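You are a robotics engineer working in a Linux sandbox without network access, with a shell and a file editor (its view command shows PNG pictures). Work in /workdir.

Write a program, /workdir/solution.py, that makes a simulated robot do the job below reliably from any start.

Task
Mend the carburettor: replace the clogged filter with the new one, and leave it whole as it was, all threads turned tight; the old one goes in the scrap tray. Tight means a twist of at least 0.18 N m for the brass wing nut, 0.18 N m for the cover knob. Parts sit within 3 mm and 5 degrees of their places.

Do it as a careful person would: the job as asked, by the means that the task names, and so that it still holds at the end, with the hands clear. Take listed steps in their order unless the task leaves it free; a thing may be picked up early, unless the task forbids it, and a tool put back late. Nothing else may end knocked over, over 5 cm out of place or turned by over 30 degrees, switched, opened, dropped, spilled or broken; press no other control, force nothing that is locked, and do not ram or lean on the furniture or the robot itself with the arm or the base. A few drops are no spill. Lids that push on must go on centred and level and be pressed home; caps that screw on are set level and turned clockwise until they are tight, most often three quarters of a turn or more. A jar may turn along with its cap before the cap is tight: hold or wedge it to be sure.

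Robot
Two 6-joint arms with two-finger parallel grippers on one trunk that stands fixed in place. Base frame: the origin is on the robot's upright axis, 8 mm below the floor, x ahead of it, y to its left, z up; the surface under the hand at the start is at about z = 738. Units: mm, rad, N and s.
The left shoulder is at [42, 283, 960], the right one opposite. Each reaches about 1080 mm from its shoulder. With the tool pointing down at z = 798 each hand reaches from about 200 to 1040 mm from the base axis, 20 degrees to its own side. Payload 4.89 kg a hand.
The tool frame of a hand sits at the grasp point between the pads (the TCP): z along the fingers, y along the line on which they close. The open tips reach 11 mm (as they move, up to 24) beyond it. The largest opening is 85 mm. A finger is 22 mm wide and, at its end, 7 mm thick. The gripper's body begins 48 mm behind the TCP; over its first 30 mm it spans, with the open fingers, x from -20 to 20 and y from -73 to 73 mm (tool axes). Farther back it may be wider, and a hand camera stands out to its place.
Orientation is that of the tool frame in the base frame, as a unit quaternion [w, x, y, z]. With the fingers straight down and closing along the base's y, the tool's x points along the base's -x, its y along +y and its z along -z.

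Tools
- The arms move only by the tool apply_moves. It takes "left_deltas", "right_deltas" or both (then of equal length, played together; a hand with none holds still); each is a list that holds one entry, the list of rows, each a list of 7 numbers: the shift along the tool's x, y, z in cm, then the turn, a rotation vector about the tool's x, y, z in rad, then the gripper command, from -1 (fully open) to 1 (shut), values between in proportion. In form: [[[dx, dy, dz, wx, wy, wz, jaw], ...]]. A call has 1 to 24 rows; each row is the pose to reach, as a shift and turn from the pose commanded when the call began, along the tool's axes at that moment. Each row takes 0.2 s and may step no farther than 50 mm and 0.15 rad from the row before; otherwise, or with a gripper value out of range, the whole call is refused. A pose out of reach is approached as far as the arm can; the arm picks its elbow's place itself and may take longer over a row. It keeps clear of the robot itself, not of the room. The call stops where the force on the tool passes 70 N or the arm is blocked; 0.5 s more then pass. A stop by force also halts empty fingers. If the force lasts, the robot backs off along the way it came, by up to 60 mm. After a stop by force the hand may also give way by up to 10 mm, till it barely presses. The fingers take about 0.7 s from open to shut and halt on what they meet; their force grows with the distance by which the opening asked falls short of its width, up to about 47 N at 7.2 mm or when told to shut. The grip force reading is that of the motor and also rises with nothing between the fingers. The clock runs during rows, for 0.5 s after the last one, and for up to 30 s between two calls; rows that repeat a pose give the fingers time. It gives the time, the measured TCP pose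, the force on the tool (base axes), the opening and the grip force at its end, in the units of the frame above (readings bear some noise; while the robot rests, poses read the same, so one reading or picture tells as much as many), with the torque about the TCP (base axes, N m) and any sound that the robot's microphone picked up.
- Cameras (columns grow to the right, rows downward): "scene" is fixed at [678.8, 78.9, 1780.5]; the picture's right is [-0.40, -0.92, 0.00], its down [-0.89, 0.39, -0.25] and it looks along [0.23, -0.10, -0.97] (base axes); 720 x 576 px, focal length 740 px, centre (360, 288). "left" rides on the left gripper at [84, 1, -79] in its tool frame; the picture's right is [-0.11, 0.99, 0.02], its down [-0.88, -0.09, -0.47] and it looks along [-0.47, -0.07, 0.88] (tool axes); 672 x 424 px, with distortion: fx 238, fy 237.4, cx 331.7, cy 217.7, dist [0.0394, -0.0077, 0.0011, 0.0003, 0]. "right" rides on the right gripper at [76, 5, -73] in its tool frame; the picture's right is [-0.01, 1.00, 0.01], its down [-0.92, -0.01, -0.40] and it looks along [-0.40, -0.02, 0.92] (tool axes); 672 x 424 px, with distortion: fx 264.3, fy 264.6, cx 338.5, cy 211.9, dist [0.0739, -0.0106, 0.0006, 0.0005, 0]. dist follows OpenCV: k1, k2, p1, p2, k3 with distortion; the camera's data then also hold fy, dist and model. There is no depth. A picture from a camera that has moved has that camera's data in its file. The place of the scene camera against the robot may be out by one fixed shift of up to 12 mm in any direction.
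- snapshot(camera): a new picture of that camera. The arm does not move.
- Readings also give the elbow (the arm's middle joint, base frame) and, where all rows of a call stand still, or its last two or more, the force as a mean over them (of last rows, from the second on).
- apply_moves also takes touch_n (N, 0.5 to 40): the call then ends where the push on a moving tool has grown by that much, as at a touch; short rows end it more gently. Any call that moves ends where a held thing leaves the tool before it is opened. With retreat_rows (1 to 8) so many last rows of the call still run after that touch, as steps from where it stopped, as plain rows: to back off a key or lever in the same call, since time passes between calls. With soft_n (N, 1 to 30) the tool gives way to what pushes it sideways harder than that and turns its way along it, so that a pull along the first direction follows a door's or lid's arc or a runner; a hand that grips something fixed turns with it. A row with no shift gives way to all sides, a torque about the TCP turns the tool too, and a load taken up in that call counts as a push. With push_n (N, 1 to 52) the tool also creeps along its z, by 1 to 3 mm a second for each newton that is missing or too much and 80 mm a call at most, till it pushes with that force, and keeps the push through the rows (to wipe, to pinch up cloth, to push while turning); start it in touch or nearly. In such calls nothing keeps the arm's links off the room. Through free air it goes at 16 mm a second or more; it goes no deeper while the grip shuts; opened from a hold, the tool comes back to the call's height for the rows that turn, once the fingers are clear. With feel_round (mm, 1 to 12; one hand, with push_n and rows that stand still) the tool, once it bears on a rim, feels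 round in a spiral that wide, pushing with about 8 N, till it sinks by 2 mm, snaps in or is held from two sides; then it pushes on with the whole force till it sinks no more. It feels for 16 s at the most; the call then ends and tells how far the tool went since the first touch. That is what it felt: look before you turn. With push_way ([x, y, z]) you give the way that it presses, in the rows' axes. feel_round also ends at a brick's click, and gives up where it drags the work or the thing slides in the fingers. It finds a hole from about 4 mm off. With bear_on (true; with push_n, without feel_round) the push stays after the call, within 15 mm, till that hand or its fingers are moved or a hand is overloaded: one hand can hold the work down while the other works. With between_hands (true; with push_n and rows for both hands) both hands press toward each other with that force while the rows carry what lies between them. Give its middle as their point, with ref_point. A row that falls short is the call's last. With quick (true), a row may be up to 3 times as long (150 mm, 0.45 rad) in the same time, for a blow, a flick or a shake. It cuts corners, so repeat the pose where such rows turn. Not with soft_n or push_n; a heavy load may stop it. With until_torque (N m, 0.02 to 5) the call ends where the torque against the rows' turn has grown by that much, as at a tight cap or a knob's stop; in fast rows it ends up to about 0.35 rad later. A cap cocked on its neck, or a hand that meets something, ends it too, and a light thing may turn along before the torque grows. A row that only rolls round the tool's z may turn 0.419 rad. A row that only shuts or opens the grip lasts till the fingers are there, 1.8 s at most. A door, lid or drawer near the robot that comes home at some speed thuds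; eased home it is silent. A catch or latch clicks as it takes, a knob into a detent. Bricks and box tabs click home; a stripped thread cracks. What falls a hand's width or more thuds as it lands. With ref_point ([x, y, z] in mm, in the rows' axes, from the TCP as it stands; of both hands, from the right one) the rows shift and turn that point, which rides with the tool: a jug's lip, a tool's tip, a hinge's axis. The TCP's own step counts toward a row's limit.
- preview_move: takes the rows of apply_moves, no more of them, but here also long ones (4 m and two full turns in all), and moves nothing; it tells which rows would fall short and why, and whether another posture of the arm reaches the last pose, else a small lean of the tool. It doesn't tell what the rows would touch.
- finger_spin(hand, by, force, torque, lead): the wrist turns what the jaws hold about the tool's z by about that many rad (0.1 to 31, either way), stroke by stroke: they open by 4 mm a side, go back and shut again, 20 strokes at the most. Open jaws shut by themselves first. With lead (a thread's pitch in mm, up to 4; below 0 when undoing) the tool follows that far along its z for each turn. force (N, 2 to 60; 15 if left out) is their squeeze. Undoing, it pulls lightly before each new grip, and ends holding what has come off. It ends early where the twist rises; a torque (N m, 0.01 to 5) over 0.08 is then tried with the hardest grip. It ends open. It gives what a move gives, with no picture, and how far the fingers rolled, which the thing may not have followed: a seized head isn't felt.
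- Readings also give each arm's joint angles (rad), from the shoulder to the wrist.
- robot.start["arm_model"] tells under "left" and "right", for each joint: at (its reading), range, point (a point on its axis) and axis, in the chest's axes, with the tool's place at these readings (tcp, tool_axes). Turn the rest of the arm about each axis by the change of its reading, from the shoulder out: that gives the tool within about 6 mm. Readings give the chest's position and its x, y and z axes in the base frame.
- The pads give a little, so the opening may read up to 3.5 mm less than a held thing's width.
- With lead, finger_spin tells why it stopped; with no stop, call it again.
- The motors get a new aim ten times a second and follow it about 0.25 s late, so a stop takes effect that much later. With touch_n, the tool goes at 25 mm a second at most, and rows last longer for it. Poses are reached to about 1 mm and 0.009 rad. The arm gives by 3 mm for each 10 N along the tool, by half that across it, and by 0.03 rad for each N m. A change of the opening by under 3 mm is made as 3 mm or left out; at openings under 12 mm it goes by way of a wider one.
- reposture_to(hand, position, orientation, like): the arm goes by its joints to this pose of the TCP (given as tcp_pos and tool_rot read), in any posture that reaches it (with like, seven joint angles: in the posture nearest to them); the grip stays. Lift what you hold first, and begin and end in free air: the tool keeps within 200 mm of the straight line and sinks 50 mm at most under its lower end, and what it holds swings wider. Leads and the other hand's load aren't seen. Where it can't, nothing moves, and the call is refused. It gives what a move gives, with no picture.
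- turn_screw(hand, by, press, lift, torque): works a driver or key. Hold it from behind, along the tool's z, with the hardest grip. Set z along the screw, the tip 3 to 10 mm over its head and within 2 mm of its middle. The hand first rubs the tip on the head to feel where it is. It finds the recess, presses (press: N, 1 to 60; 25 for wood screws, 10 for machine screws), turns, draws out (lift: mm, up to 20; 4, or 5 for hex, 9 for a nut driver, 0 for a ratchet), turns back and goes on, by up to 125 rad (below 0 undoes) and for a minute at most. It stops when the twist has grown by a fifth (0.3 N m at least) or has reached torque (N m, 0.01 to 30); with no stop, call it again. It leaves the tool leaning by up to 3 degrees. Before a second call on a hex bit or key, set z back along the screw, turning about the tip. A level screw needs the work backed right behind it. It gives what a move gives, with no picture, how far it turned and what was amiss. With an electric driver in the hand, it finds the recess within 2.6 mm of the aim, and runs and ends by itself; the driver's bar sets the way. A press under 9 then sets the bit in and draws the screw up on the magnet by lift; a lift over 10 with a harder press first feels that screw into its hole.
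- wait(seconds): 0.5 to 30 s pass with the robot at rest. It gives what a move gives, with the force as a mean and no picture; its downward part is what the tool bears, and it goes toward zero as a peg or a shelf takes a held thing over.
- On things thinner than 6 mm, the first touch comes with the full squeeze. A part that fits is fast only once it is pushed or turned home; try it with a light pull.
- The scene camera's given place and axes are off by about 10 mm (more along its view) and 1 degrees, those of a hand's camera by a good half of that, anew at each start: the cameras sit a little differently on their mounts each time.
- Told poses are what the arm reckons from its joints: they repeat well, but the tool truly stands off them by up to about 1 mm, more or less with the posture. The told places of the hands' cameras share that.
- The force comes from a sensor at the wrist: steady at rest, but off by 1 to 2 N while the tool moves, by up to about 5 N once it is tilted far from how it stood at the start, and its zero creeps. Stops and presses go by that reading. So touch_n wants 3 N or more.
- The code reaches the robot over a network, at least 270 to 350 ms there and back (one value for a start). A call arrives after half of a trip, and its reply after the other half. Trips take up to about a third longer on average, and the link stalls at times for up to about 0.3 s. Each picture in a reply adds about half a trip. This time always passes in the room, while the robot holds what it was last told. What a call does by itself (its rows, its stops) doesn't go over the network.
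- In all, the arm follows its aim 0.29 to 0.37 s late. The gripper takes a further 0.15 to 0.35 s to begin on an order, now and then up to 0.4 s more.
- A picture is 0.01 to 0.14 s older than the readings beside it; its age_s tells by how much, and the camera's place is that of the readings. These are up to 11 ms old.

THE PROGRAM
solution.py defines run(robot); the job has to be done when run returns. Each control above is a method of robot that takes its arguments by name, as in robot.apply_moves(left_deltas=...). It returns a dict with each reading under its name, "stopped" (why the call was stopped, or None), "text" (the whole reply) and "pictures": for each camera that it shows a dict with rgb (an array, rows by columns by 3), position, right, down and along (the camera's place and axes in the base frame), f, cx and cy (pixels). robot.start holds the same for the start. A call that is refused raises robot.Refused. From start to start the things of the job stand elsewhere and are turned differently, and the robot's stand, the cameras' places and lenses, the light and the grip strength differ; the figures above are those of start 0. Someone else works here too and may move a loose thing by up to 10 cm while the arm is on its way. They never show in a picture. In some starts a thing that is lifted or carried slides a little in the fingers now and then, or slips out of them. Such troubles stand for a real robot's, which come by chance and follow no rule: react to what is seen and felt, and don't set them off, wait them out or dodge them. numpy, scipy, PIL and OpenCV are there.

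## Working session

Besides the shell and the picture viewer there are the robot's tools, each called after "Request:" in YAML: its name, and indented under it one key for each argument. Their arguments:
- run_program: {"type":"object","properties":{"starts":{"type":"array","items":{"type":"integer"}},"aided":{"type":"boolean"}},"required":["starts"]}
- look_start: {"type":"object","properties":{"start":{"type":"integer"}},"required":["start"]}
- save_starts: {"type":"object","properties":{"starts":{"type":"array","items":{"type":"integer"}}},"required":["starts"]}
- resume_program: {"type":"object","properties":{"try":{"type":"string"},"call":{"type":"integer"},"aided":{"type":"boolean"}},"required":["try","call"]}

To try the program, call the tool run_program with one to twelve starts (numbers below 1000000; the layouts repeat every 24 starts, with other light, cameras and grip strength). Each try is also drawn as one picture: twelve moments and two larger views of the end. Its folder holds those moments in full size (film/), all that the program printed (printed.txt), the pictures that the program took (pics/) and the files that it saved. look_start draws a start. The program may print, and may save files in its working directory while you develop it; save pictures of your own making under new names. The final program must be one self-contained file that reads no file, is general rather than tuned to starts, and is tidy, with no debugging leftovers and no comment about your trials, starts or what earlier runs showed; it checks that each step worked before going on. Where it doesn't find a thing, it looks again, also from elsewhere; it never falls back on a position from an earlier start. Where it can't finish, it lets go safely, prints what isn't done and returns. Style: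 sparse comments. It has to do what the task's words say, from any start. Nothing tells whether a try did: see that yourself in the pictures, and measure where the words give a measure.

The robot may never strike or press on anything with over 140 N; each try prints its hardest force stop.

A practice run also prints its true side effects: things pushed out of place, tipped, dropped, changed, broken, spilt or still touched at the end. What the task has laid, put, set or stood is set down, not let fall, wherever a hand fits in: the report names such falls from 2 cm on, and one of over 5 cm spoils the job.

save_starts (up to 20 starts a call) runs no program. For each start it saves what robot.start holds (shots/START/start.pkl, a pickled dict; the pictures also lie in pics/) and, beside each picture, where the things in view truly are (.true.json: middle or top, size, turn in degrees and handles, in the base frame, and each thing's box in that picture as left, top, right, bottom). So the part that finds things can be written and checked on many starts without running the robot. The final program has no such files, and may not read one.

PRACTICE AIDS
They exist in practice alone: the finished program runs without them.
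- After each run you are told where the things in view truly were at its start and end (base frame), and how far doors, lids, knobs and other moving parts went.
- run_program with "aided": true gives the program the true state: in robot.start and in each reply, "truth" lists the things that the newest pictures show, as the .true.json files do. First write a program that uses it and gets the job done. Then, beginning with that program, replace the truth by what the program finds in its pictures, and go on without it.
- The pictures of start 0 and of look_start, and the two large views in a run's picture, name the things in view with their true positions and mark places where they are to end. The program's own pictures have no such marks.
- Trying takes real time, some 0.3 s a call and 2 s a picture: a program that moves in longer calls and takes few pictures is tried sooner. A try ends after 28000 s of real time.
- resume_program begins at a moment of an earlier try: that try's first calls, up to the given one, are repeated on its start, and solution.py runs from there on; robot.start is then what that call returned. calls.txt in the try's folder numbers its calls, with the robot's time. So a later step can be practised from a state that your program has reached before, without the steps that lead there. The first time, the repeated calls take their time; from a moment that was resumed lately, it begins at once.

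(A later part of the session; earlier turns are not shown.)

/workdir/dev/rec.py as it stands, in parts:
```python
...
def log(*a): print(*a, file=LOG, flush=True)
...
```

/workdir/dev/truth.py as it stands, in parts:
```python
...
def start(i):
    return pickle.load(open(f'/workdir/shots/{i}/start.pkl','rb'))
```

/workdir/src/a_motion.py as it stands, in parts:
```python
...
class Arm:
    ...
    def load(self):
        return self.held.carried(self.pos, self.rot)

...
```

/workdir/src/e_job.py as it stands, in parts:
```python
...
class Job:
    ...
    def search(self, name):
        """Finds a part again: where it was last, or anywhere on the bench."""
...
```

Request:
run_program:
  starts: [72,73,75,76,77,78,80,83,85,87,91,95]
  aided: true

```text
start 72: the program ran to its end; ended at 1457 s after 629 calls; force stops 0; side effects: ac knob on the floor; picture: runs/027_start72/film.png
truly, at the start (base frame, mm): mower carburettor middle [858.0, 23.0, 811.0], turned -107.0 degrees; new filter middle [864.0, 320.0, 773.0], turned -8.0 degrees; air filter cover middle [858.0, 23.0, 832.0], turned -107.0 degrees; cover knob middle [858.0, 23.0, 883.0], turned -107.0 degrees; scrap tray top [1010.0, -253.0, 742.0], turned -66.0 degrees; air cleaner board middle [942.0, 347.0, 743.0], turned -66.0 degrees
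truly, at the end (base frame, mm): mower carburettor middle [858.0, 23.0, 811.0], turned -107.0 degrees; new filter middle [864.0, 320.0, 773.0], turned -8.0 degrees; air filter cover middle [858.0, 23.0, 832.0], turned -107.0 degrees; scrap tray top [1010.0, -253.0, 742.0], turned -66.0 degrees
Trouble: the knob slipped out of the fingers
Trouble: the knob is not to be found
Trouble: the knob is not to be found
Trouble: the knob is not to be found
Trouble: the knob is not to be found
Trouble: the knob is not to be found
Trouble: the knob is not to be found
Not done: take off knob
Not done: take off cover
Not done: take off nut
Not done: take off plate
Not done: scrap old filter
Not done: put back new filter
Not done: put back plate
Not done: put back nut
Not done: put back cover
Not done: put back knob

start 73: the program ran to its end; ended at 1446 s after 708 calls; force stops 0; side effects: none; picture: runs/027_start73/film.png
truly, at the start (base frame, mm): mower carburettor middle [837.0, 160.0, 804.0], turned -61.0 degrees; new filter middle [755.0, 332.0, 761.0], turned -115.0 degrees; air filter cover middle [837.0, 160.0, 822.0], turned -61.0 degrees; cover knob middle [837.0, 160.0, 869.0], turned -61.0 degrees; scrap tray top [922.0, -103.0, 741.0], turned -71.0 degrees
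truly, at the end (base frame, mm): 
Trouble: the knob slipped out of the fingers
Trouble: the knob is not to be found
Trouble: the nut slipped out of the fingers
Trouble: the plate slipped out of the fingers
Trouble: row 1 steps farther than a row can; nothing moved
Trouble: the plate is not where it was
Trouble: the plate is not where it was
Trouble: the plate is not where it was
Trouble: the plate is not where it was
Trouble: the plate is not where it was
Not done: put back plate
Not done: put back nut
Not done: put back cover
Not done: put back knob

start 75: the program ran to its end; ended at 537 s after 261 calls; force stops 0; side effects: none; picture: runs/027_start75/film.png
truly, at the start (base frame, mm): mower carburettor middle [781.0, -36.0, 808.0], turned -171.0 degrees; new filter middle [815.0, 154.0, 761.0], turned -98.0 degrees; air filter cover middle [781.0, -36.0, 828.0], turned -171.0 degrees; cover knob middle [781.0, -36.0, 880.0], turned 98.0 degrees; scrap tray top [967.0, -299.0, 739.0], turned -103.0 degrees
truly, at the end (base frame, mm): mower carburettor middle [781.0, -36.0, 808.0], turned -171.0 degrees; new filter middle [815.0, 154.0, 761.0], turned -98.0 degrees; air filter cover middle [781.0, -36.0, 828.0], turned -171.0 degrees; cover knob middle [715.0, -16.0, 757.0], turned 56.0 degrees; scrap tray top [967.0, -299.0, 739.0], turned -103.0 degrees
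Trouble: the knob slipped out of the fingers
Trouble: the knob is not where it was
Trouble: the knob is not where it was
Trouble: the knob is not where it was
Trouble: the knob is not where it was
Trouble: the knob has moved
Trouble: the knob is not where it was
Not done: take off knob
Not done: take off cover
Not done: take off nut
Not done: take off plate
Not done: scrap old filter
Not done: put back new filter
Not done: put back plate
Not done: put back nut
Not done: put back cover
Not done: put back knob

start 76: the program ran to its end; ended at 1041 s after 501 calls; force stops 0; side effects: none; picture: runs/027_start76/film.png
truly, at the start (base frame, mm): mower carburettor middle [827.0, 28.0, 802.0], turned -108.0 degrees; new filter middle [885.0, 352.0, 769.0], turned 107.0 degrees; air filter cover middle [827.0, 28.0, 821.0], turned -108.0 degrees; cover knob middle [827.0, 28.0, 867.0], turned -108.0 degrees; scrap tray top [904.0, -209.0, 740.0], turned -103.0 degrees; air cleaner board middle [917.0, 363.0, 741.0], turned -49.0 degrees
truly, at the end (base frame, mm): mower carburettor middle [827.0, 28.0, 802.0], turned -108.0 degrees; new filter middle [722.0, 43.0, 763.0], turned -107.0 degrees; filter end plate middle [674.0, 192.0, 740.0], turned -99.0 degrees; air filter cover middle [648.0, 0.0, 774.0], turned -115.0 degrees; brass wing nut middle [738.0, -125.0, 744.0], turned -117.0 degrees; cover knob middle [703.0, 90.0, 751.0], turned -179.0 degrees; clogged filter middle [909.0, -204.0, 764.0], turned -114.0 degrees; scrap tray top [904.0, -209.0, 740.0], turned -103.0 degrees
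Trouble: the knob slipped out of the fingers
Trouble: the nut slipped out of the fingers
Trouble: the fingers did not get round the nut
Trouble: the old filter slipped out of the fingers
Trouble: the old filter slipped out of the fingers
Trouble: the new filter slipped out of the fingers
Trouble: row 1 steps farther than a row can; nothing moved
Trouble: something is in the way of the new filter
Trouble: no hand gets at the new filter
Trouble: no hand gets at the new filter
Trouble: no hand gets at the new filter
Trouble: no hand gets at the new filter
Not done: put back new filter
Not done: put back plate
Not done: put back nut
Not done: put back cover
Not done: put back knob

start 77: the program ran to its end; ended at 972 s after 491 calls; force stops 0; side effects: ac nut is still touched; picture: runs/027_start77/film.png
truly, at the start (base frame, mm): mower carburettor middle [837.0, 135.0, 802.0], turned -93.0 degrees; new filter middle [844.0, 384.0, 761.0], turned -128.0 degrees; air filter cover middle [837.0, 135.0, 823.0], turned -93.0 degrees; cover knob middle [837.0, 135.0, 878.0], turned 78.0 degrees; scrap tray top [946.0, -122.0, 729.0], turned -127.0 degrees
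truly, at the end (base frame, mm): mower carburettor middle [837.0, 135.0, 802.0], turned -93.0 degrees; new filter middle [837.0, 136.0, 806.0], turned -97.0 degrees; filter end plate middle [837.0, 135.0, 838.0], turned 63.0 degrees; air filter cover middle [799.0, -39.0, 769.0], turned -105.0 degrees; brass wing nut middle [724.0, 55.0, 734.0], turned 78.0 degrees; cover knob middle [697.0, 127.0, 735.0], turned -178.0 degrees; clogged filter middle [947.0, -120.0, 756.0], turned -108.0 degrees; scrap tray middle [946.0, -122.0, 739.0], turned -127.0 degrees
Trouble: the plate slipped out of the fingers
Trouble: the plate is not to be found
Trouble: the new filter slipped out of the fingers
Trouble: the nut slipped out of the fingers
Trouble: the left hand does not get the nut to its place
Trouble: the left hand does not get the nut to its place
Trouble: the left hand does not get the nut to its place
Trouble: the left hand does not get the nut to its place
Trouble: the left hand does not get the nut to its place
Trouble: the left hand does not get the nut to its place
Trouble: the left hand does not get the nut to its place
Trouble: the left hand does not get the nut to its place
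Trouble: the left hand does not get the nut to its place
Trouble: the left hand does not get the nut to its place
Trouble: the left hand does not get the nut to its place
Trouble: the left hand does not get the nut to its place
Trouble: the left hand does not get the nut to its place
Not done: put back nut
Not done: put back cover
Not done: put back knob

start 78: the program ran to its end; ended at 1374 s after 600 calls; force stops 0; side effects: ac knob on the floor; picture: runs/027_start78/film.png
truly, at the start (base frame, mm): mower carburettor middle [830.0, 99.0, 789.0], turned -37.0 degrees; new filter middle [969.0, 361.0, 755.0], turned 139.0 degrees; air filter cover middle [830.0, 99.0, 807.0], turned -37.0 degrees; cover knob middle [830.0, 99.0, 853.0], turned -37.0 degrees; scrap tray top [965.0, -89.0, 727.0], turned -57.0 degrees
truly, at the end (base frame, mm): mower carburettor middle [830.0, 99.0, 789.0], turned -37.0 degrees; new filter middle [969.0, 361.0, 755.0], turned 139.0 degrees; air filter cover middle [830.0, 99.0, 807.0], turned -37.0 degrees; scrap tray top [965.0, -89.0, 727.0], turned -57.0 degrees
Trouble: the knob slipped out of the fingers
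Trouble: the knob is not to be found
Trouble: the knob is not to be found
Trouble: the knob is not to be found
Trouble: the knob is not to be found
Trouble: the knob is not to be found
Trouble: the knob is not to be found
Not done: take off knob
Not done: take off cover
Not done: take off nut
Not done: take off plate
Not done: scrap old filter
Not done: put back new filter
Not done: put back plate
Not done: put back nut
Not done: put back cover
Not done: put back knob

start 80: the program ran to its end; ended at 893 s after 428 calls; force stops 0; side effects: none; picture: runs/027_start80/film.png
truly, at the start (base frame, mm): mower carburettor middle [805.0, 77.0, 813.0], turned -77.0 degrees; new filter middle [895.0, 278.0, 774.0], turned -35.0 degrees; air filter cover middle [805.0, 77.0, 833.0], turned -77.0 degrees; cover knob middle [805.0, 77.0, 886.0], turned 63.0 degrees; scrap tray top [922.0, -118.0, 743.0], turned -66.0 degrees; scrap tray middle [922.0, -118.0, 753.0], turned -66.0 degrees
truly, at the end (base frame, mm): mower carburettor middle [805.0, 76.0, 813.0], turned -77.0 degrees; new filter middle [895.0, 278.0, 774.0], turned -35.0 degrees; air filter cover middle [805.0, 76.0, 833.0], turned -77.0 degrees; cover knob middle [767.0, 12.0, 761.0], turned 78.0 degrees; scrap tray top [922.0, -118.0, 743.0], turned -66.0 degrees
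Trouble: the knob slipped out of the fingers
Trouble: the knob is not where it was
Trouble: the knob is not to be found
Trouble: the knob is not to be found
Trouble: the knob is not where it was
Trouble: the knob is not to be found
Trouble: the knob is not where it was
Not done: take off knob
Not done: take off cover
Not done: take off nut
Not done: take off plate
Not done: scrap old filter
Not done: put back new filter
Not done: put back plate
Not done: put back nut
Not done: put back cover
Not done: put back knob

start 83: the program ran to its end; ended at 1579 s after 743 calls; force stops 0; side effects: none; picture: runs/027_start83/film.png
truly, at the start (base frame, mm): mower carburettor middle [837.0, 100.0, 795.0], turned -62.0 degrees; new filter middle [976.0, 335.0, 760.0], turned -63.0 degrees; air filter cover middle [837.0, 100.0, 814.0], turned -62.0 degrees; cover knob middle [837.0, 100.0, 861.0], turned -62.0 degrees; scrap tray top [892.0, -145.0, 732.0], turned -48.0 degrees; scrap tray middle [892.0, -145.0, 743.0], turned -48.0 degrees; air cleaner board middle [908.0, 394.0, 732.0], turned -63.0 degrees
truly, at the end (base frame, mm): mower carburettor middle [837.0, 100.0, 795.0], turned -62.0 degrees; air filter cover middle [838.0, 100.0, 814.0], turned -58.0 degrees; cover knob middle [1058.0, 37.0, 737.0], turned 23.0 degrees; clogged filter middle [894.0, -144.0, 756.0], turned -77.0 degrees; scrap tray top [892.0, -145.0, 732.0], turned -48.0 degrees
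Trouble: the knob slipped out of the fingers
Trouble: the nut slipped out of the fingers
Trouble: the new filter slipped out of the fingers
Trouble: the nut is not where it was
Trouble: the nut has shifted in the fingers
Trouble: the nut has shifted in the fingers
Trouble: the knob is not where it was
Trouble: no hand gets at the knob
Trouble: no hand gets at the knob
Trouble: no hand gets at the knob
Trouble: no hand gets at the knob
Trouble: no hand gets at the knob
Trouble: no hand gets at the knob
Not done: put back knob

start 85: the program ran to its end; ended at 1520 s after 685 calls; force stops 0; side effects: none; picture: runs/027_start85/film.png
truly, at the start (base frame, mm): mower carburettor middle [823.0, 156.0, 807.0], turned -128.0 degrees; new filter middle [788.0, 380.0, 769.0], turned 123.0 degrees; air filter cover middle [823.0, 156.0, 827.0], turned -128.0 degrees; cover knob middle [823.0, 156.0, 877.0], turned -128.0 degrees; scrap tray top [860.0, -85.0, 740.0], turned -114.0 degrees; scrap tray middle [860.0, -85.0, 750.0], turned -114.0 degrees
truly, at the end (base frame, mm): mower carburettor middle [823.0, 157.0, 807.0], turned -128.0 degrees; new filter middle [788.0, 380.0, 769.0], turned 123.0 degrees; air filter cover middle [824.0, 157.0, 827.0], turned -128.0 degrees; cover knob middle [708.0, -132.0, 745.0], turned -73.0 degrees; scrap tray top [861.0, -86.0, 740.0], turned -114.0 degrees; air cleaner board middle [826.0, 453.0, 740.0], turned -92.0 degrees
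Trouble: the knob slipped out of the fingers
Trouble: the knob is not to be found
Trouble: the knob is not to be found
Trouble: the knob is not to be found
Trouble: the knob is not to be found
Trouble: the knob is not to be found
Trouble: the knob is not to be found
Not done: take off knob
Not done: take off cover
Not done: take off nut
Not done: take off plate
Not done: scrap old filter
Not done: put back new filter
Not done: put back plate
Not done: put back nut
Not done: put back cover
Not done: put back knob

start 87: the program ran to its end; ended at 969 s after 514 calls; force stops 0; side effects: none; picture: runs/027_start87/film.png
truly, at the start (base frame, mm): mower carburettor middle [756.0, -43.0, 807.0], turned -88.0 degrees; new filter middle [848.0, 254.0, 769.0], turned 45.0 degrees; air filter cover middle [756.0, -43.0, 828.0], turned -88.0 degrees; cover knob middle [756.0, -43.0, 880.0], turned -88.0 degrees; scrap tray top [844.0, -298.0, 737.0], turned -62.0 degrees
truly, at the end (base frame, mm): mower carburettor middle [757.0, -42.0, 807.0], turned -88.0 degrees; new filter middle [756.0, -43.0, 812.0], turned 140.0 degrees; filter end plate middle [650.0, 56.0, 738.0], turned 169.0 degrees; air filter cover middle [555.0, 41.0, 776.0], turned -88.0 degrees; brass wing nut middle [638.0, -223.0, 742.0], turned 95.0 degrees; cover knob middle [600.0, -122.0, 743.0], turned -34.0 degrees; clogged filter middle [855.0, -299.0, 764.0], turned -88.0 degrees; scrap tray top [844.0, -298.0, 737.0], turned -62.0 degrees
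Trouble: the old filter slipped out of the fingers
Trouble: the new filter slipped out of the fingers
Trouble: the plate slipped out of the fingers
Trouble: the plate is not where it was
Trouble: the plate is not where it was
Trouble: the plate is not where it was
Trouble: the plate is not where it was
Trouble: the plate is not where it was
Trouble: the plate is not where it was
Not done: put back plate
Not done: put back nut
Not done: put back cover
Not done: put back knob

start 91: the program ran to its end; ended at 1322 s after 685 calls; force stops 0; side effects: none; picture: runs/027_start91/film.png
truly, at the start (base frame, mm): mower carburettor middle [815.0, -95.0, 790.0], turned -72.0 degrees; new filter middle [873.0, 117.0, 755.0], turned 168.0 degrees; air filter cover middle [815.0, -95.0, 810.0], turned -72.0 degrees; cover knob middle [815.0, -95.0, 858.0], turned -72.0 degrees; scrap tray top [859.0, -389.0, 725.0], turned -110.0 degrees
truly, at the end (base frame, mm): mower carburettor middle [814.0, -97.0, 790.0], turned -73.0 degrees; new filter middle [814.0, -97.0, 795.0], turned 155.0 degrees; filter end plate middle [814.0, -97.0, 823.0], turned -61.0 degrees; air filter cover middle [814.0, -96.0, 810.0], turned -62.0 degrees; brass wing nut middle [814.0, -97.0, 835.0], turned -122.0 degrees; cover knob middle [814.0, -97.0, 858.0], turned 43.0 degrees; clogged filter middle [865.0, -402.0, 749.0], turned -35.0 degrees; scrap tray top [859.0, -389.0, 725.0], turned -110.0 degrees
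Trouble: the knob slipped out of the fingers
Trouble: the nut slipped out of the fingers
Trouble: the old filter slipped out of the fingers
Trouble: the plate slipped out of the fingers
Trouble: the cover slipped out of the fingers
Trouble: the cover has moved
The filter is changed, both threads are tight, and the old filter is in the scrap tray.

start 95: the program ran to its end; ended at 1078 s after 482 calls; force stops 0; side effects: none; picture: runs/027_start95/film.png
truly, at the start (base frame, mm): mower carburettor middle [870.0, 160.0, 787.0], turned -50.0 degrees; new filter middle [973.0, 351.0, 753.0], turned 128.0 degrees; air filter cover middle [870.0, 160.0, 805.0], turned -50.0 degrees; cover knob middle [870.0, 160.0, 853.0], turned 23.0 degrees; scrap tray top [1012.0, -96.0, 725.0], turned -83.0 degrees
truly, at the end (base frame, mm): mower carburettor middle [870.0, 160.0, 787.0], turned -50.0 degrees; new filter middle [870.0, 160.0, 791.0], turned 128.0 degrees; filter end plate middle [871.0, 160.0, 818.0], turned -45.0 degrees; air filter cover middle [855.0, 31.0, 758.0], turned 136.0 degrees; brass wing nut middle [762.0, 59.0, 727.0], turned 70.0 degrees; cover knob middle [746.0, 35.0, 729.0], turned 68.0 degrees; clogged filter middle [996.0, -115.0, 748.0], turned -63.0 degrees; scrap tray top [1012.0, -96.0, 725.0], turned -83.0 degrees
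Trouble: the cover slipped out of the fingers
Trouble: the plate slipped out of the fingers
Trouble: the old filter slipped out of the fingers
Trouble: the new filter slipped out of the fingers
Trouble: the nut slipped out of the fingers
Trouble: no hand gets at the nut
Trouble: no hand gets at the nut
Trouble: no hand gets at the nut
Trouble: no hand gets at the nut
Trouble: no hand gets at the nut
Trouble: no hand gets at the nut
Not done: put back nut
Not done: put back cover
Not done: put back knob
```

```bash
cd /workdir && cat > dev/story.py <<'E'
import sys,re
TRUE = {"old filter": "clogged filter", "new filter": "new filter", "plate": "filter end plate", "nut": "brass wing nut", "cover": "air filter cover", "knob": "cover knob"}
run=sys.argv[1]; lim=int(sys.argv[2])
for a in sys.argv[3:]:
    s,name=a.split(':'); name=name.replace('_',' '); T=None; shown=None; out=[]; on=False
    for i,l in enumerate(open(f'/workdir/runs/{run}_start{s}/log.txt'),1):
        l=re.sub(' +',' ',l.strip())
        if l.startswith('T '+TRUE[name]): T=l[len(TRUE[name])+3:]
        m=re.search(r'\(shot (\d+)',l)
        if m: shot=m[1]
        if l.startswith('TROUBLE') and name in l: on=True
        if on and name in l and l.startswith(('TROUBLE','= examine','= pick')):
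            l=re.sub(r" in \[.*'(\w+)\(.*",r' @\1',l).replace('TROUBLE Trouble','!!').replace(name+' ','')
            l=re.sub(r'(\d\d+|\d(?=\.\d?[ \]]))\.\d*',r'\1',l)
            out.append('%d s%s %s %s'%(i,shot,l,'  TRUE '+T if T!=shown else '')); shown=T
    print('==',a); print('\n'.join(out[:lim]))
E
python dev/story.py 027 9 72:knob 78:knob 73:knob 75:knob 80:knob 85:knob 83:knob 76:knob 91:knob; grep -h -B3 -A4 "DROP knob" runs/027_start72/log.txt runs/027_start78/log.txt | cut -c1-150
```

```text
== 72:knob
174 s28 !! the slipped out of the fingers @park   TRUE [544, -199, 594] yaw 12 tilt 156 [578, 609]
234 s31 = examine([750 82 923 ]) (<[827 96 734] tilt 0.07 yaw 0.72> 0.32)   TRUE [1768, 802, 25] yaw -136 tilt 90 [3, 47]
285 s34 = examine([827 96 743]) (<[933 67 738] tilt 0.86 yaw 2.81> 0.35) 
348 s40 = examine([837 81 758]) (<[922 74 760] tilt 3.09 yaw 2.33> 0.32) 
401 s43 = examine([921 73 751]) (<[921 73 733] tilt 0.03 yaw 0.25> 0.36) 
453 s46 = examine([813 -3 782]) (<[781 -22 755] tilt 1.64 yaw 2.78> 0.28) 
506 s49 = examine([846 360 770]) (<[909 310 735] tilt 0.02 yaw 0.43> 0.18) 
561 s52 = examine([879 -33 770]) (<[889 -50 732] tilt 0.05 yaw 0.77> 0.38) 
562 s52 !! the is not to be found @search 
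== 78:knob
197 s30 !! the slipped out of the fingers @park   TRUE [437, 410, 8] yaw 146 tilt 58 [-14, 30]
252 s33 = examine([812 80 893 ]) (<[847 29 718] tilt 0.04 yaw 0.95> 0.36)   TRUE [1701, 811, 8] yaw -174 tilt 90 [-13, 29]
302 s36 = examine([847 28 727 ]) (<[848 21 729 ] tilt 0.79 yaw 1.24> 0.32) 
365 s42 = examine([765 99 791]) (<[758 96 718] tilt 0.03 yaw -0.10> 0.32) 
415 s45 = examine([801 150 767]) (<[757 96 718] tilt 0.05 yaw 0.91> 0.33) 
465 s48 = examine([757 96 726]) (<[807 168 718] tilt 0.03 yaw 0.44> 0.33) 
517 s51 = examine([1107 186 743]) (<[1092 175 734] tilt 0.75 yaw 0.27> 0.39) 
568 s54 = examine([795 81 743]) (<[758 100 719] tilt 0.06 yaw 0.39> 0.37) 
618 s57 = examine([757 100 727]) (<[594 53 750] tilt 1.55 yaw -2.56> 0.33) 
== 73:knob
185 s29 !! the slipped out of the fingers @park   TRUE [634, 124, 752] yaw 39 tilt 59 [734, 769]
240 s32 = examine([819 151 908]) (<[769 188 757] tilt 3.02 yaw 2.60> 0.40)   TRUE [721, 451, 752] yaw -110 tilt 90 [733, 772]
290 s35 = examine([769 187 749]) (<[813 209 744] tilt 0.87 yaw 1.21> 0.32) 
355 s41 = examine([1149 318 805]) (<[1133 398 759] tilt 0.91 yaw -3.00> 0.48) 
408 s44 = examine([1127 398 764]) (<[1129 404 764] tilt 1.56 yaw 1.24> 0.32) 
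459 s47 = examine([786 174 781]) (<[770 186 734] tilt 0.03 yaw 0.49> 0.38) 
511 s50 = examine([1149 429 745]) (<[1123 404 748] tilt 0.01 yaw 0.10> 0.32) 
564 s53 = examine([1125 147 781]) (<[1041 258 741] tilt 0.78 yaw 2.14> 0.35) 
617 s56 = examine([1038 264 747]) (<[1127 194 766 ] tilt 1.52 yaw -0.91> 0.38) 
== 75:knob
187 s30 !! the slipped out of the fingers @park   TRUE [715, -16, 757] yaw 56 tilt 0 [747, 766]
241 s33 = examine([717 -9.34 921]) (<[714 -17 745] tilt 0.06 yaw -0.05> 0.59) 
254 s35 !! the is not where it was @locate 
309 s38 = examine([724 -17 754]) (<[714 -16 745] tilt 0.06 yaw -0.04> 0.67) 
322 s40 !! the is not where it was @locate 
377 s43 = examine([725 -17 754]) (<[714 -16 745] tilt 0.04 yaw -0.07> 0.60) 
390 s45 !! the is not where it was @locate 
445 s48 = examine([724 -17 754]) (<[715 -16 745] tilt 0.07 yaw -0.05> 0.68) 
463 s51 !! the is not where it was @locate 
== 80:knob
189 s29 !! the slipped out of the fingers @park   TRUE [767, 12, 761] yaw 78 tilt 180 [752, 771]
241 s32 = examine([713 41 929]) (<[773 5 756] tilt 0.75 yaw 2.37> 0.51) 
291 s35 = examine([767 9 763]) (<[774 12 756] tilt 0.78 yaw -3.06> 0.53) 
300 s36 !! the is not where it was @locate 
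355 s39 = examine([768 10 762]) (<[774 0 736 ] tilt 0.03 yaw 0.77> 0.37) 
420 s45 = examine([732 177 809]) (<[801 222 748] tilt 0.79 yaw 1.35> 0.34) 
473 s48 = examine([803 228 755]) (<[743 128 761 ] tilt 3.06 yaw 2.75> 0.27) 
526 s51 = examine([1107 150 797]) (<[1120 136 739] tilt 0.08 yaw 0.23> 0.25) 
579 s54 = examine([1092 105 797]) (<[1085 156 755] tilt 0.84 yaw 0.02> 0.09) 
== 85:knob
200 s30 !! the slipped out of the fingers @park   TRUE [710, -132, 746] yaw -59 tilt 176 [735, 756]
253 s33 = examine([797 105 925]) (<[747 133 729] tilt 0.02 yaw -0.12> 0.43)   TRUE [708, -132, 745] yaw -73 tilt 180 [736, 754]
303 s36 = examine([747 133 739]) (<[746 117 750] tilt 1.54 yaw 0.19> 0.35) 
368 s42 = examine([1044 345 755]) (<[1026 347 731] tilt 0.04 yaw 0.77> 0.43) 
421 s45 = examine([1104 150 767]) (<[1121 104 758] tilt 3.10 yaw 2.26> 0.34) 
474 s48 = examine([1121 104 749]) (<[1124 99 755] tilt 3.06 yaw 2.28> 0.30) 
525 s51 = examine([762 129 791]) (<[746 132 750] tilt 3.08 yaw 2.49> 0.37) 
577 s54 = examine([750 351 755]) (<[736 342 750] tilt 1.56 yaw 0.04> 0.36) 
578 s54 !! the is not to be found @search 
== 83:knob
177 s28 !! the slipped out of the fingers @park   TRUE [751, 52, 737] yaw -40 tilt 180 [728, 745]
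226 s31 = examine([733 42 900]) (<[751 52 721] tilt 0.03 yaw 0.35> 0.99) 
244 s33 = pick(knob) left   TRUE [751, 51, 737] yaw -40 tilt 180 [728, 745]
1691 s124 = pick([837 99 862]) left   TRUE [687, 8, 737] yaw -44 tilt 180 [728, 745]
1715 s126 !! the is not where it was @locate   TRUE [1058, 37, 737] yaw 23 tilt 180 [728, 745]
1773 s129 = examine([837 99 865]) (<[816 158 733] tilt 0.02 yaw 0.17> 0.33) 
1829 s132 = examine([816 158 742]) (<[875 258 727] tilt 0.04 yaw -0.05> 0.30) 
1898 s138 = examine([771 96 795]) (<[819 30 723] tilt 0.03 yaw 0.60> 0.25) 
1953 s141 = examine([1065 42 735]) (<[1058 37 744] tilt 3.13 yaw 2.49> 0.65) 
== 76:knob
182 s29 !! the slipped out of the fingers @park   TRUE [732, 91, 751] yaw 1 tilt 90 [730, 772]
235 s32 = examine([778 43 906]) (<[703 98 751] tilt 1.56 yaw -3.06> 0.80)   TRUE [703, 90, 751] yaw -179 tilt 90 [730, 772]
287 s35 = examine([703 90 752]) (<[703 98 751] tilt 1.55 yaw -2.96> 0.79) 
== 91:knob
187 s29 !! the slipped out of the fingers @park   TRUE [815, 41, 733] yaw 152 tilt 34 [714, 752]
240 s32 = examine([ 738 -125 896]) (<[790 -35 723] tilt 0.83 yaw -2.29> 0.35)   TRUE [804, 40, 730] yaw 159 tilt 0 [721, 738]
290 s35 = examine([784 -39 729]) (<[803 38 719] tilt 0.03 yaw 0.68> 0.99) 
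1422 s132 = pick([813 -96 858]) right 
= parking((left right)) [705.   108.   738.53]
   #108 t224 l  n1 [ 0.    0.   -6.71  0.    0.    0.    0.35]  p [859.0, 22.9, 925.3] q6 2.704 F [0.4, -0.3, -0.6] M [0.02, 0.06, -0.02] g 33.1 37.4 
      T cover knob [858, 23, 908] yaw -101 tilt 0 [899, 918]
DROP knob 0.701965957614458 0.0
   #109 t226 l  n4 [-119.83   29.91  -15.      0.      0.     -0.03    0.35]  p [750.1, 83.0, 940.3] q6 2.702 F [0.4, -0.3, -0.2] M [0.05, 0.07, 0.0] 
      T cover knob [749, 83, 923] yaw -99 tilt 0 [914, 932]
   #110 t228 l  n1 [ 0.   0.   0.   0.   0.   0.  -0.2]  p [750.3, 82.7, 940.3] q6 2.702 F [0.68, -0.27, -0.23] M [0.04, 0.1, 0.02] g 51.6 0.0 ['heard
      T cover knob [544, -199, 594] yaw 12 tilt 156 [578, 609]
--
= parking((left right)) [723.   -48.   723.36]
   #121 t241 l  n1 [ 0.    0.   -6.97  0.    0.    0.    0.43]  p [830.3, 98.8, 896.2] q6 2.705 F [-0.5, -0.1, -0.4] M [0.01, -0.08, 0.05] g 29.6 28.4
      T cover knob [830, 98, 879] yaw -130 tilt 0 [870, 887]
DROP knob 0.13940580906194022 -0.15940142188288797
   #122 t243 l  n2 [  1.04  25.32 -15.     0.    -0.16   0.03   0.43]  p [814.9, 78.7, 912.4] q6 2.73 F [-1.3, -0.5, 0.7] M [0.08, -0.17, 0.02] g 29.6
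      T cover knob [813, 80, 895] yaw -131 tilt 9 [884, 906]
   #123 t245 l  n1 [ 0.    0.    0.    0.    0.    0.   -0.12]  p [814.9, 78.5, 911.6] q6 2.73 F [-0.97, -0.35, 0.68] M [0.0, -0.16, 0.02] g 47.6 0.0 
      T cover knob [437, 410, 8] yaw 146 tilt 58 [-14, 30]
```

```bash
cd /workdir && python dev/story.py 027 40 83:knob | tail -n +10 | head -5;  python dev/story.py 027 8 73:plate 87:plate 77:plate 76:new_filter 76:nut 77:nut 95:nut 83:nut 76:old_filter 91:cover; grep -B3 "steps farther" runs/027_start7[36]/log.txt | cut -c1-260
```

```text
1953 s141 = examine([1065 42 735]) (<[1058 37 744] tilt 3.13 yaw 2.49> 0.65) 
1958 s141 !! no hand gets at the @pick 
2014 s144 = examine([1058 37 736 ]) (<[1058 37 745] tilt 3.13 yaw 2.49> 0.63) 
2019 s144 !! no hand gets at the @pick 
2076 s147 = examine([1057 37 736]) (<[1057 37 745] tilt 3.12 yaw 2.49> 0.64) 
== 73:plate
1506 s117 !! the slipped out of the fingers @put_on   TRUE [697, 16, 744] yaw 172 tilt 174 [736, 751]
1533 s120 = examine([820 124 904]) (<[921 183 764] tilt 2.83 yaw 0.52> 0.04) 
1577 s126 = examine([1149 453 805]) (<[1131 452 752] tilt 2.81 yaw -0.79> 0.31) 
1609 s129 = examine([1149 282 781]) (<[1131 388 752] tilt 2.69 yaw 1.30> 0.30) 
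1641 s132 = examine([702 6 745]) (<[697 15 746] tilt 3.13 yaw 0.00> 0.84) 
1661 s134 = pick(plate) left   TRUE [698, 16, 741] yaw 176 tilt 180 [737, 745]
1668 s134 TROUBLE Refused row 1 steps farther than a row can; nothing moved @park   TRUE [722, 3, 894] yaw 48 tilt 119 [866, 921]
1718 s137 = examine([717 7.55 761]) (<[713 11 746] tilt 3.13 yaw -0.00> 0.80)   TRUE [717, 8, 763] yaw 45 tilt 119 [735, 791]
== 87:plate
733 s82 !! the slipped out of the fingers @put_on   TRUE [650, 56, 738] yaw 169 tilt 180 [733, 742]
764 s85 = examine([730 -1.93 915]) (<[650 55 744] tilt 2.90 yaw -0.00> 0.62) 
796 s88 = examine([649 55 740]) (<[650 56 742] tilt 3.14 yaw -0.00> 0.78) 
813 s90 !! the is not where it was @locate 
847 s93 = examine([648 55 737]) (<[650 56 742] tilt 3.14 yaw 0.00> 0.77) 
864 s95 !! the is not where it was @locate 
898 s98 = examine([649 55 737]) (<[650 56 742] tilt 3.13 yaw -0.00> 0.78) 
915 s100 !! the is not where it was @locate 
== 77:plate
391 s44 !! the slipped out of the fingers @park   TRUE [586, 82, 732] yaw 57 tilt 4 [725, 739]
414 s47 = examine([801 98 915]) (None 0)   TRUE [587, 82, 730] yaw 53 tilt 0 [725, 734]
458 s53 = examine([939 357 769]) (<[1022 444 744] tilt 2.84 yaw -0.00> 0.22) 
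482 s56 = examine([1107 -117 733]) (<[1103 -126 754] tilt 2.85 yaw 0.26> 0.24) 
515 s59 = examine([873 519 793]) (<[870 598 733] tilt 3.01 yaw -0.00> 0.21) 
547 s62 = examine([915 519 793]) (<[933 592 738] tilt 3.00 yaw -0.00> 0.21) 
548 s62 !! the is not to be found @search 
569 s65 = examine([801 98 915]) (None 0) 
== 76:new_filter
952 s94 !! the slipped out of the fingers @put_on   TRUE [837, 173, 763] yaw -17 tilt 90 [729, 798]
981 s97 = examine([838 100 922]) (<[843 195 763] tilt 1.57 yaw 1.30> 0.80) 
1018 s100 = examine([837 172 763]) (<[843 195 763] tilt 1.56 yaw -1.85> 0.85) 
1037 s102 = pick(new filter) left 
1044 s102 TROUBLE Refused row 1 steps farther than a row can; nothing moved @park   TRUE [757, 43, 907] yaw -154 tilt 115 [866, 948]
1059 s102 !! something is in the way of the @park   TRUE [742, 37, 799] yaw -161 tilt 116 [758, 840]
1107 s105 = examine([737 33 771]) (<[744 35 764] tilt 1.57 yaw 2.86> 0.76)   TRUE [722, 43, 763] yaw -107 tilt 90 [727, 800]
1133 s108 = examine([722 42 764]) (<[744 35 763] tilt 1.57 yaw -0.28> 0.75) 
== 76:nut
421 s44 !! the slipped out of the fingers @park   TRUE [781, -51, 744] yaw -113 tilt 0 [736, 751]
486 s47 = examine([780 -51 902]) (<[780 -52 737] tilt 0.03 yaw 1.17> 0.85) 
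497 s48 !! the fingers did not get round the @approach 
563 s51 = examine([780 -52 741]) (<[780 -52 736] tilt 0.02 yaw 1.16> 0.85) 
580 s53 = pick(nut) right 
== 77:nut
912 s101 !! the slipped out of the fingers @put_on   TRUE [724, 55, 734] yaw 78 tilt 180 [725, 743]
1000 s104 = examine([743 171 914]) (<[723 54 742] tilt 3.12 yaw 1.37> 0.79) 
1040 s107 = examine([723 54 738]) (<[723 54 743 ] tilt 3.13 yaw 1.36> 0.75) 
1060 s109 = pick(nut) left 
1063 s109 !! the left hand does not get the to its place @park 
1067 s109 !! the left hand does not get the to its place @park 
1071 s109 !! the left hand does not get the to its place @park 
1075 s109 !! the left hand does not get the to its place @park 
== 95:nut
780 s85 !! the slipped out of the fingers @put_on   TRUE [762, 59, 727] yaw 70 tilt 96 [715, 739]
867 s88 = examine([759 130 891]) (<[755 61 728] tilt 1.65 yaw 1.23> 0.77) 
955 s91 = examine([759 59 727]) (<[755 61 728] tilt 1.75 yaw 1.23> 0.70) 
960 s91 !! no hand gets at the @pick 
1050 s94 = examine([759 59 727]) (<[755 61 728] tilt 1.73 yaw 1.23> 0.70) 
1055 s94 !! no hand gets at the @pick 
1145 s97 = examine([759 59 728]) (<[755 61 728] tilt 1.74 yaw 1.23> 0.70) 
1150 s97 !! no hand gets at the @pick 
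== 83:nut
397 s43 !! the slipped out of the fingers @park   TRUE [792, 263, 734] yaw -76 tilt 127 [723, 745]
482 s46 = examine([764 175 899]) (<[786 261 738] tilt 2.21 yaw 1.80> 0.75) 
570 s49 = examine([789 262 735]) (<[786 261 738] tilt 2.23 yaw 1.80> 0.74) 
898 s82 = pick(nut) left   TRUE [792, 262, 734] yaw -76 tilt 127 [723, 745]
1004 s85 = examine([672 236 736]) (<[661 234 728 ] tilt 0.01 yaw 1.55> 0.81)   TRUE [661, 234, 736] yaw -91 tilt 0 [728, 743]
1014 s86 !! the is not where it was @locate   TRUE [744, 191, 736] yaw -86 tilt 0 [728, 743]
1106 s89 = examine([661 234 732]) (<[743 190 727] tilt 0.02 yaw 1.63> 0.76) 
1195 s92 = examine([743 190 732]) (<[743 190 728] tilt 0.01 yaw 1.64> 0.79) 
== 76:old_filter
679 s62 !! the slipped out of the fingers @scrap   TRUE [910, -72, 763] yaw -122 tilt 90 [728, 799]
701 s65 = examine([859 -59 921]) (<[930 -86 764 ] tilt 1.57 yaw -0.54> 0.79) 
724 s68 = examine([910 -73 763]) (<[930 -85 764] tilt 1.57 yaw -0.54> 0.76) 
756 s73 = pick(old filter) right   TRUE [911, -72, 763] yaw -122 tilt 90 [727, 799]
797 s76 = examine([ 638 -125 762]) (<[ 640 -126 736 ] tilt 0.01 yaw -0.00> 0.76)   TRUE [641, -126, 760] yaw -98 tilt 180 [736, 783]
814 s78 = pick([ 909 -204 740]) right 
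818 s78 !! the slipped out of the fingers @scrap   TRUE [654, -111, 760] yaw -105 tilt 180 [736, 783]
844 s81 = examine([ 640 -126 907]) (<[ 653 -112 736 ] tilt 0.00 yaw -0.00> 0.77) 
== 91:cover
1207 s108 !! the slipped out of the fingers @put_on   TRUE [634, -146, 762] yaw -78 tilt 107 [712, 813]
1223 s111 = examine([ 778 -107 929]) (None 0)   TRUE [616, -150, 759] yaw -77 tilt 90 [718, 800]
1263 s117 = examine([ 639 -159 775]) (<[ 577 -159 757] tilt 1.57 yaw 0.24> 0.51) 
1282 s119 !! the has moved @approach   TRUE [618, -156, 757] yaw -77 tilt 90 [711, 803]
1313 s122 = examine([ 618 -156 756]) (<[ 579 -165 756] tilt 1.56 yaw 0.24> 0.60) 
1333 s124 = pick(cover) right 
1369 s127 = pick([813 -97 858]) right   TRUE [649, -162, 760] yaw -64 tilt 0 [721, 800]
runs/027_start73/log.txt-      T filter end plate [697, 17, 889] yaw 176 tilt 180 [885, 893]
runs/027_start73/log.txt-   #571 t1210 l  n24 [ 11.75 -47.52  -8.96   0.08   0.48   2.6   -0.16]  p [732.4, -7.9, 909.1] q6 -0.312 F [-0.1, 0.1, 1.2] M [-0.03, -0.09, -0.02] g 54.5 46.3 ['left hand out of reach, approached as far as the arm can: row 22 (row 22
runs/027_start73/log.txt-      T filter end plate [722, 3, 894] yaw 48 tilt 119 [866, 921]
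runs/027_start73/log.txt:TROUBLE Refused row 1 steps farther than a row can; nothing moved in ['put_back(plate)', 'put_on(plate)', 'fetch(plate [837.57 159.78 870.37])', 'park(left)']
--
runs/027_start76/log.txt-      T new filter [837, 174, 911] yaw -17 tilt 90 [877, 945]
runs/027_start76/log.txt-   #446 t917 l  n24 [252.14  79.7   -0.01  -1.11   0.22   2.54  -0.15]  p [751.2, 44.9, 921.1] q6 0.087 F [3.5, -0.4, 1.1] M [0.07, 0.4, 0.01] g 54.3 16.9 ['left hand out of reach, approached as far as the arm can: row 14 (row 14: join
runs/027_start76/log.txt-      T new filter [757, 43, 907] yaw -154 tilt 115 [866, 948]
runs/027_start76/log.txt:TROUBLE Refused row 1 steps farther than a row can; nothing moved in ['put_back(new filter)', 'put_on(new filter)', 'fetch(new filter [827.56  27.9  868.8 ])', 'park(left)']
```

```bash
cd /workdir && grep -h "out of reach" runs/02[67]*/log.txt | sed -e 's/ F \[.*g / /' | cut -c1-330 | head -12; sed -n 1030,1043p runs/027_start76/log.txt | cut -c1-170;  sed -n 806,818p runs/027_start76/log.txt | cut -c1-200; sed -n 492,497p runs/027_start76/log.txt | cut -c1-300; sed -n 1050,1063p runs/027_start77/log.txt | cut -c1-170; grep -B8 "nut has shifted" runs/027_start83/log.txt | cut -c1-150 | tail -9; python - <<'E'
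import pickle
s=pickle.load(open('/workdir/shots/0/start.pkl','rb'))
print(s['arm_model']['left'])
E
```

```text
   #372 t693 l  n4 [ 0.52 -4.42  1.04 -0.4   0.    0.2  -0.71]  p [691.0, 0.7, 797.7] q6 -1.518 73.2 0.1 ["left hand out of reach, approached as far as the arm can: row 1 (row 1: the arm would meet the robot's body; short by 1.0 mm and 0.07 rad)"]
   #373 t694 l  n4 [-33.72  -4.4   18.53  -0.36   0.01   0.19  -0.71] {'touch_n': 6} p [691.0, 0.7, 797.5] q6 -1.517 73.2 0.1 ["left hand out of reach, approached as far as the arm can: row 1 (row 1: the arm would meet the robot's body; short by 10.0 mm and 0.105 rad)"]
   #188 t417 r  n14 [-256.36 -455.13  120.76    0.      0.     -0.56   -1.  ]  p [873.8, -37.6, 905.2] q6 -2.094 85.2 0.1 ['right hand out of reach, approached as far as the arm can: row 14 (row 14: joint 3 at its end (1 is at the shoulder); short by 6.0 mm and 0.0 rad)']
   #571 t1210 l  n24 [ 11.75 -47.52  -8.96   0.08   0.48   2.6   -0.16]  p [732.4, -7.9, 909.1] q6 -0.312 54.5 46.3 ['left hand out of reach, approached as far as the arm can: row 22 (row 22: joint 3 at its end (1 is at the shoulder); short by 5.0 mm and 0.14 rad)']
   #573 t1213 l  n13 [-29.36  11.14 -12.81  -0.97   0.57   1.03  -0.16]  p [728.9, -4.6, 924.2] q6 -0.332 54.5 46.2 ['left hand out of reach, approached as far as the arm can: row 1 (row 1: joint 3 at its end (1 is at the shoulder); short by 3.0 mm and 0.105 rad)']
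   #574 t1214 l  n13 [-81.39  11.14 104.15  -0.96   0.57   1.01  -0.16]  p [728.6, -4.0, 920.8] q6 -0.353 54.5 46.3 ['left hand out of reach, approached as far as the arm can: row 1 (row 1: joint 3 at its end (1 is at the shoulder); short by 8.0 mm and 0.087 rad)']
   #446 t917 l  n24 [252.14  79.7   -0.01  -1.11   0.22   2.54  -0.15]  p [751.2, 44.9, 921.1] q6 0.087 54.3 16.9 ['left hand out of reach, approached as far as the arm can: row 14 (row 14: joint 3 at its end (1 is at the shoulder); short by 11.0 mm and 0.122 rad)']
   #448 t920 l  n19 [  65.02 -195.01   31.19   -1.54    0.37    1.58   -0.15]  p [741.6, 43.7, 933.2] q6 0.056 54.3 17.3 ['left hand out of reach, approached as far as the arm can: row 1 (row 1: joint 3 at its end (1 is at the shoulder); short by 6.0 mm and 0.07 rad)']
   #449 t922 l  n19 [  -0.55 -194.81  130.1    -1.5     0.37    1.53   -0.15]  p [737.1, 40.6, 928.5] q6 0.017 54.3 17.3 ['left hand out of reach, approached as far as the arm can: row 1 (row 1: joint 3 at its end (1 is at the shoulder); short by 6.0 mm and 0.052 rad)']
   #453 t934 l  n14 [  -2.67 -236.43   -1.32    1.06    0.51   -1.07   -0.15]  p [735.1, 38.4, 933.1] q6 0.026 54.3 17.1 ['left hand out of reach, approached as far as the arm can: row 1 (row 1: joint 3 at its end (1 is at the shoulder); short by 15.0 mm and 0.105 rad)']
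   #454 t935 l  n14 [ -53.61 -234.98  104.68    1.06    0.52   -1.06   -0.15]  p [732.3, 35.1, 930.7] q6 0.049 54.3 17.6 ['left hand out of reach, approached as far as the arm can: row 1 (row 1: joint 3 at its end (1 is at the shoulder); short by 14.0 mm and 0.087 rad)']
   #258 t522 r  n13 [-103.3  -473.71  127.06    0.      0.     -0.41   -1.  ]  p [926.1, -170.9, 898.9] q6 -2.122 85.1 0.1 ['right hand out of reach, approached as far as the arm can: row 13 (row 13: joint 3 at its end (1 is at the shoulder); short by 6.0 mm and 0.0 rad)']
   #441 t908 l  n1 [-0.72 -0.1  38.91  0.    0.    0.   -0.71] {'touch_n': 6} p [832.8, 160.2, 776.1] q6 1.436 F [1.0, 1.2, 0.4] M [-0.17, 0.13, 0.03] g 72.4 0.2 
   #442 t909 l  n1 [-1.46 -0.48  2.19  0.    0.    0.   -0.71]  p [833.9, 162.4, 773.8] q6 1.433 F [0.6, 2.0, -0.1] M [-0.27, 0.08, 0.01] g 72.4 0.0 
   #443 snap left approach(left new filter None) locate(left new filter) (shot 102)
= match((v102) <new filter [844.1 196.2 762.7] tilt 1.57 yaw -1.84>) (<new filter [844.  196.4 762.5] tilt 1.56 yaw -1.85> 0.63)
= locate(left new filter) <new filter [844.  196.4 762.5] tilt 1.56 yaw -1.85>
= approach(left new filter None) <new filter [844.  196.4 762.5] tilt 1.56 yaw -1.85>
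   #444 t912 l  n1 [ 0.    0.    0.    0.    0.    0.   -0.15]  p [833.9, 162.4, 773.2] q6 1.433 F [0.62, 1.74, 0.41] M [-0.21, 0.1, 0.0] g 54.3 17.4 
= pick(new filter) left
>>>> park(left)
= parking((left right)) [ 639.   -126.    736.24]
   #445 t914 l  n4 [   0.      0.   -147.81    0.      0.      0.     -0.15]  p [834.4, 162.8, 920.9] q6 1.433 F [1.1, 1.3, -0.5] M [-0.17, 0.15, 0.0] g 54.3 17.0 
      T new filter [837, 174, 911] yaw -17 tilt 90 [877, 945]
   #446 t917 l  n24 [252.14  79.7   -0.01  -1.11   0.22   2.54  -0.15]  p [751.2, 44.9, 921.1] q6 0.087 F [3.5, -0.4, 1.1] M [0.07, 0.4, 0.01] g 54.3 16.9 ['left hand out
      T new filter [757, 43, 907] yaw -154 tilt 115 [866, 948]
= locate(right old filter) <old filter [ 640.9 -126.5  736.3] tilt 0.00 yaw -0.00>
   #343 t736 r  n1 [-12.77   0.12  35.54  -0.    -0.     0.    -0.71] {'touch_n': 6} p [637.7, -128.5, 786.1] q6 2.658 F [-0.9, 0.1, -0.2] M [0.03, -0.14, 0.02] g 73.2 0.1 
   #344 t737 r  n1 [-0.72  0.55  1.69  0.    0.    0.   -0.71]  p [637.8, -128.7, 784.2] q6 2.658 F [-0.7, -0.2, -0.1] M [0.06, -0.1, 0.02] g 73.2 0.0 
   #345 snap right approach(right old filter [ 909.   -204.    740.24]) locate(right old filter) (shot 78)
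= match((v78) <old filter [ 640.9 -126.5  736.3] tilt 0.00 yaw -0.00>) (<old filter [ 640.6 -126.5  736.2] tilt 0.01 yaw -0.00> 0.62)
= locate(right old filter) <old filter [ 640.7 -126.3  736.2] tilt 0.00 yaw 0.00>
= approach(right old filter [ 909.   -204.    740.24]) <old filter [ 640.7 -126.3  736.2] tilt 0.00 yaw 0.00>
   #346 t739 r  n1 [ 0.    0.    0.    0.    0.    0.   -0.15]  p [637.8, -128.8, 784.0] q6 2.656 F [-0.76, -0.3, 0.1] M [0.07, -0.12, 0.02] g 54.3 17.4 
= pick(old filter [ 909.   -204.    740.24]) right
= fetch(old filter [ 909.   -204.    740.24]) right
   #347 t741 r  n4 [  50.51    0.   -138.36    0.      0.      0.     -0.15]  p [638.0, -129.3, 931.5] q6 2.656 F [-0.6, -0.4, -0.6] M [0.08, -0.12, 0.02] g 49.1 0.0 ['heard: thud', 'stopped in row 4 
      T clogged filter [654, -111, 760] yaw -105 tilt 180 [736, 783]
TROUBLE Trouble the old filter slipped out of the fingers in ['scrap(old filter)']
   #210 t478 r  n3 [ 0.    0.   99.46  0.    0.    0.   -0.04]  p [781.5, -52.0, 793.2] q6 -0.859 F [0.0, 0.0, 0.1] M [0.0, -0.01, 0.02] g 44.8 0.0 
   #211 snap right approach(right nut None) locate(right nut) (shot 48)
= match((v48) <nut [780.4 -52.  737.4] tilt 0.00 yaw 1.17>) (<nut [780.2 -52.1 737.3] tilt 0.01 yaw 1.16> 0.85)
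= locate(right nut) <nut [780.2 -52.1 737.3] tilt 0.00 yaw 1.16>
   #212 t481 r  n1 [ 0.22  0.2  38.06  0.    0.    0.01 -0.04] {'touch_n': 6} p [780.4, -52.2, 758.3] q6 -0.848 F [-0.3, -0.5, 1.3] M [0.1, -0.03, 0.01] g 44.8 0.0 ["stopped in row 1 (right hand): the force on the tool changed by as much as was asked; the commanded pose now lies on the row's line, a
TROUBLE Trouble the fingers did not get round the nut in ['take_off(nut)', 'pick(nut)', 'approach(right nut None)']
   #486 snap left approach(left nut None) locate(left nut) (shot 108)
= match((v108) <nut [723.3  54.9 743. ] tilt 3.14 yaw 1.36>) (<nut [723.3  55.2 742.9] tilt 3.13 yaw 1.41> 0.84)
= locate(left nut) <nut [723.3  55.1 742.9] tilt 3.14 yaw 1.41>
   #487 t967 l  n1 [23.09 -0.08 30.32 -0.03  0.   -0.04 -0.29] {'touch_n': 6} p [717.5, 55.8, 754.0] q6 0.168 F [2.1, 0.7, -1.1] M [-0.06, 0.15, -0.07] g 55.2 0.1 
   #488 t968 l  n1 [ 0.58  0.27  1.29 -0.    0.   -0.   -0.29]  p [717.1, 55.9, 753.1] q6 0.166 F [1.8, 0.5, -1.4] M [-0.05, 0.1, -0.05] g 55.2 0.1 
   #489 snap left approach(left nut None) locate(left nut) (shot 109)
= match((v109) <nut [723.3  55.1 742.9] tilt 3.14 yaw 1.41>) (<nut [723.6  54.8 742.8] tilt 3.13 yaw 1.42> 0.71)
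= locate(left nut) <nut [723.6  54.8 742.8] tilt 3.14 yaw 1.42>
= approach(left nut None) <nut [723.6  54.8 742.8] tilt 3.14 yaw 1.42>
   #490 t971 l  n1 [0.   0.   0.   0.   0.   0.   0.27]  p [717.1, 55.9, 753.1] q6 0.166 F [2.0, 0.47, -1.11] M [-0.03, 0.14, -0.05] g 36.7 24.7 
= pick(nut) left
>>>> park(left)
= parking((left right)) [672.   216.   725.02]
TROUBLE Trouble the left hand does not get the nut to its place in ['put_back(nut)', 'put_on(nut)', 'fetch(nut [836.48 134.88 877.94])', 'park(left)']
   #466 t1013 l  n6 [-156.39  145.88   -0.03    0.      0.      0.15    1.  ]  p [837.7, 99.9, 905.1] q6 -1.367 F [0.1, 0.2, -0.5] M [-0.07, 0.02, -0.
      T brass wing nut [837, 100, 886] yaw -91 tilt 0 [878, 893]
   #467 t1014 l  n1 [0. 0. 2. 0. 0. 0. 1.]  p [837.6, 100.2, 903.1] q6 -1.367 F [0.1, -0.1, -0.2] M [-0.01, 0.02, -0.01] g 14.0 89.4 
      T brass wing nut [837, 100, 883] yaw -91 tilt 0 [876, 891]
>>> inspect(left)
   #468 snap left put_on(nut) inspect(left) (shot 102)
      T brass wing nut [837, 100, 884] yaw -91 tilt 0 [876, 891]
  refine (<nut [837.3 100.5 868. ] tilt 0.00 yaw 1.49> 0.29)
TROUBLE Trouble the nut has shifted in the fingers in ['put_back(nut)', 'put_on(nut)', 'inspect(left)']
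{'at': [0.13265, 0.31922, 0.00017, 1.41983, 1.73974, 1.5708, 0.13265], 'range': [[-2.96706, 2.96706], [-1.65806, 1.95477], [0.0, 0.0], [0.03491, 2.86234], [-1.15192, 4.76475], [-2.96706, 2.96706], [-3.05433, 3.05433]], 'point': [[60.0, 420.0, 0.0], [41.7, 283.2, 0.0], [41.7, 283.2, 0.0], [191.3, 395.4, 403.5], [574.3, 344.3, 337.9], [557.5, 218.4, 337.9], [656.7, 205.2, 237.9]], 'axis': [[0.0, 0.0, -1.0], [0.1323, 0.9912, 0.0], [0.0, 0.0, 0.0], [0.1323, 0.9912, 0.0], [-0.1323, -0.9912, 0.0], [0.9912, -0.1323, 0.0007], [-0.0006, 0.0002, 1.0]], 'slides': [False, False, False, False, False, False, False], 'tcp': [656.8, 205.1, 95.9], 'tool_axes': [[-1.0, 0.0001, -0.0006], [0.0001, 1.0, -0.0002], [0.0006, -0.0002, -1.0]]}
```

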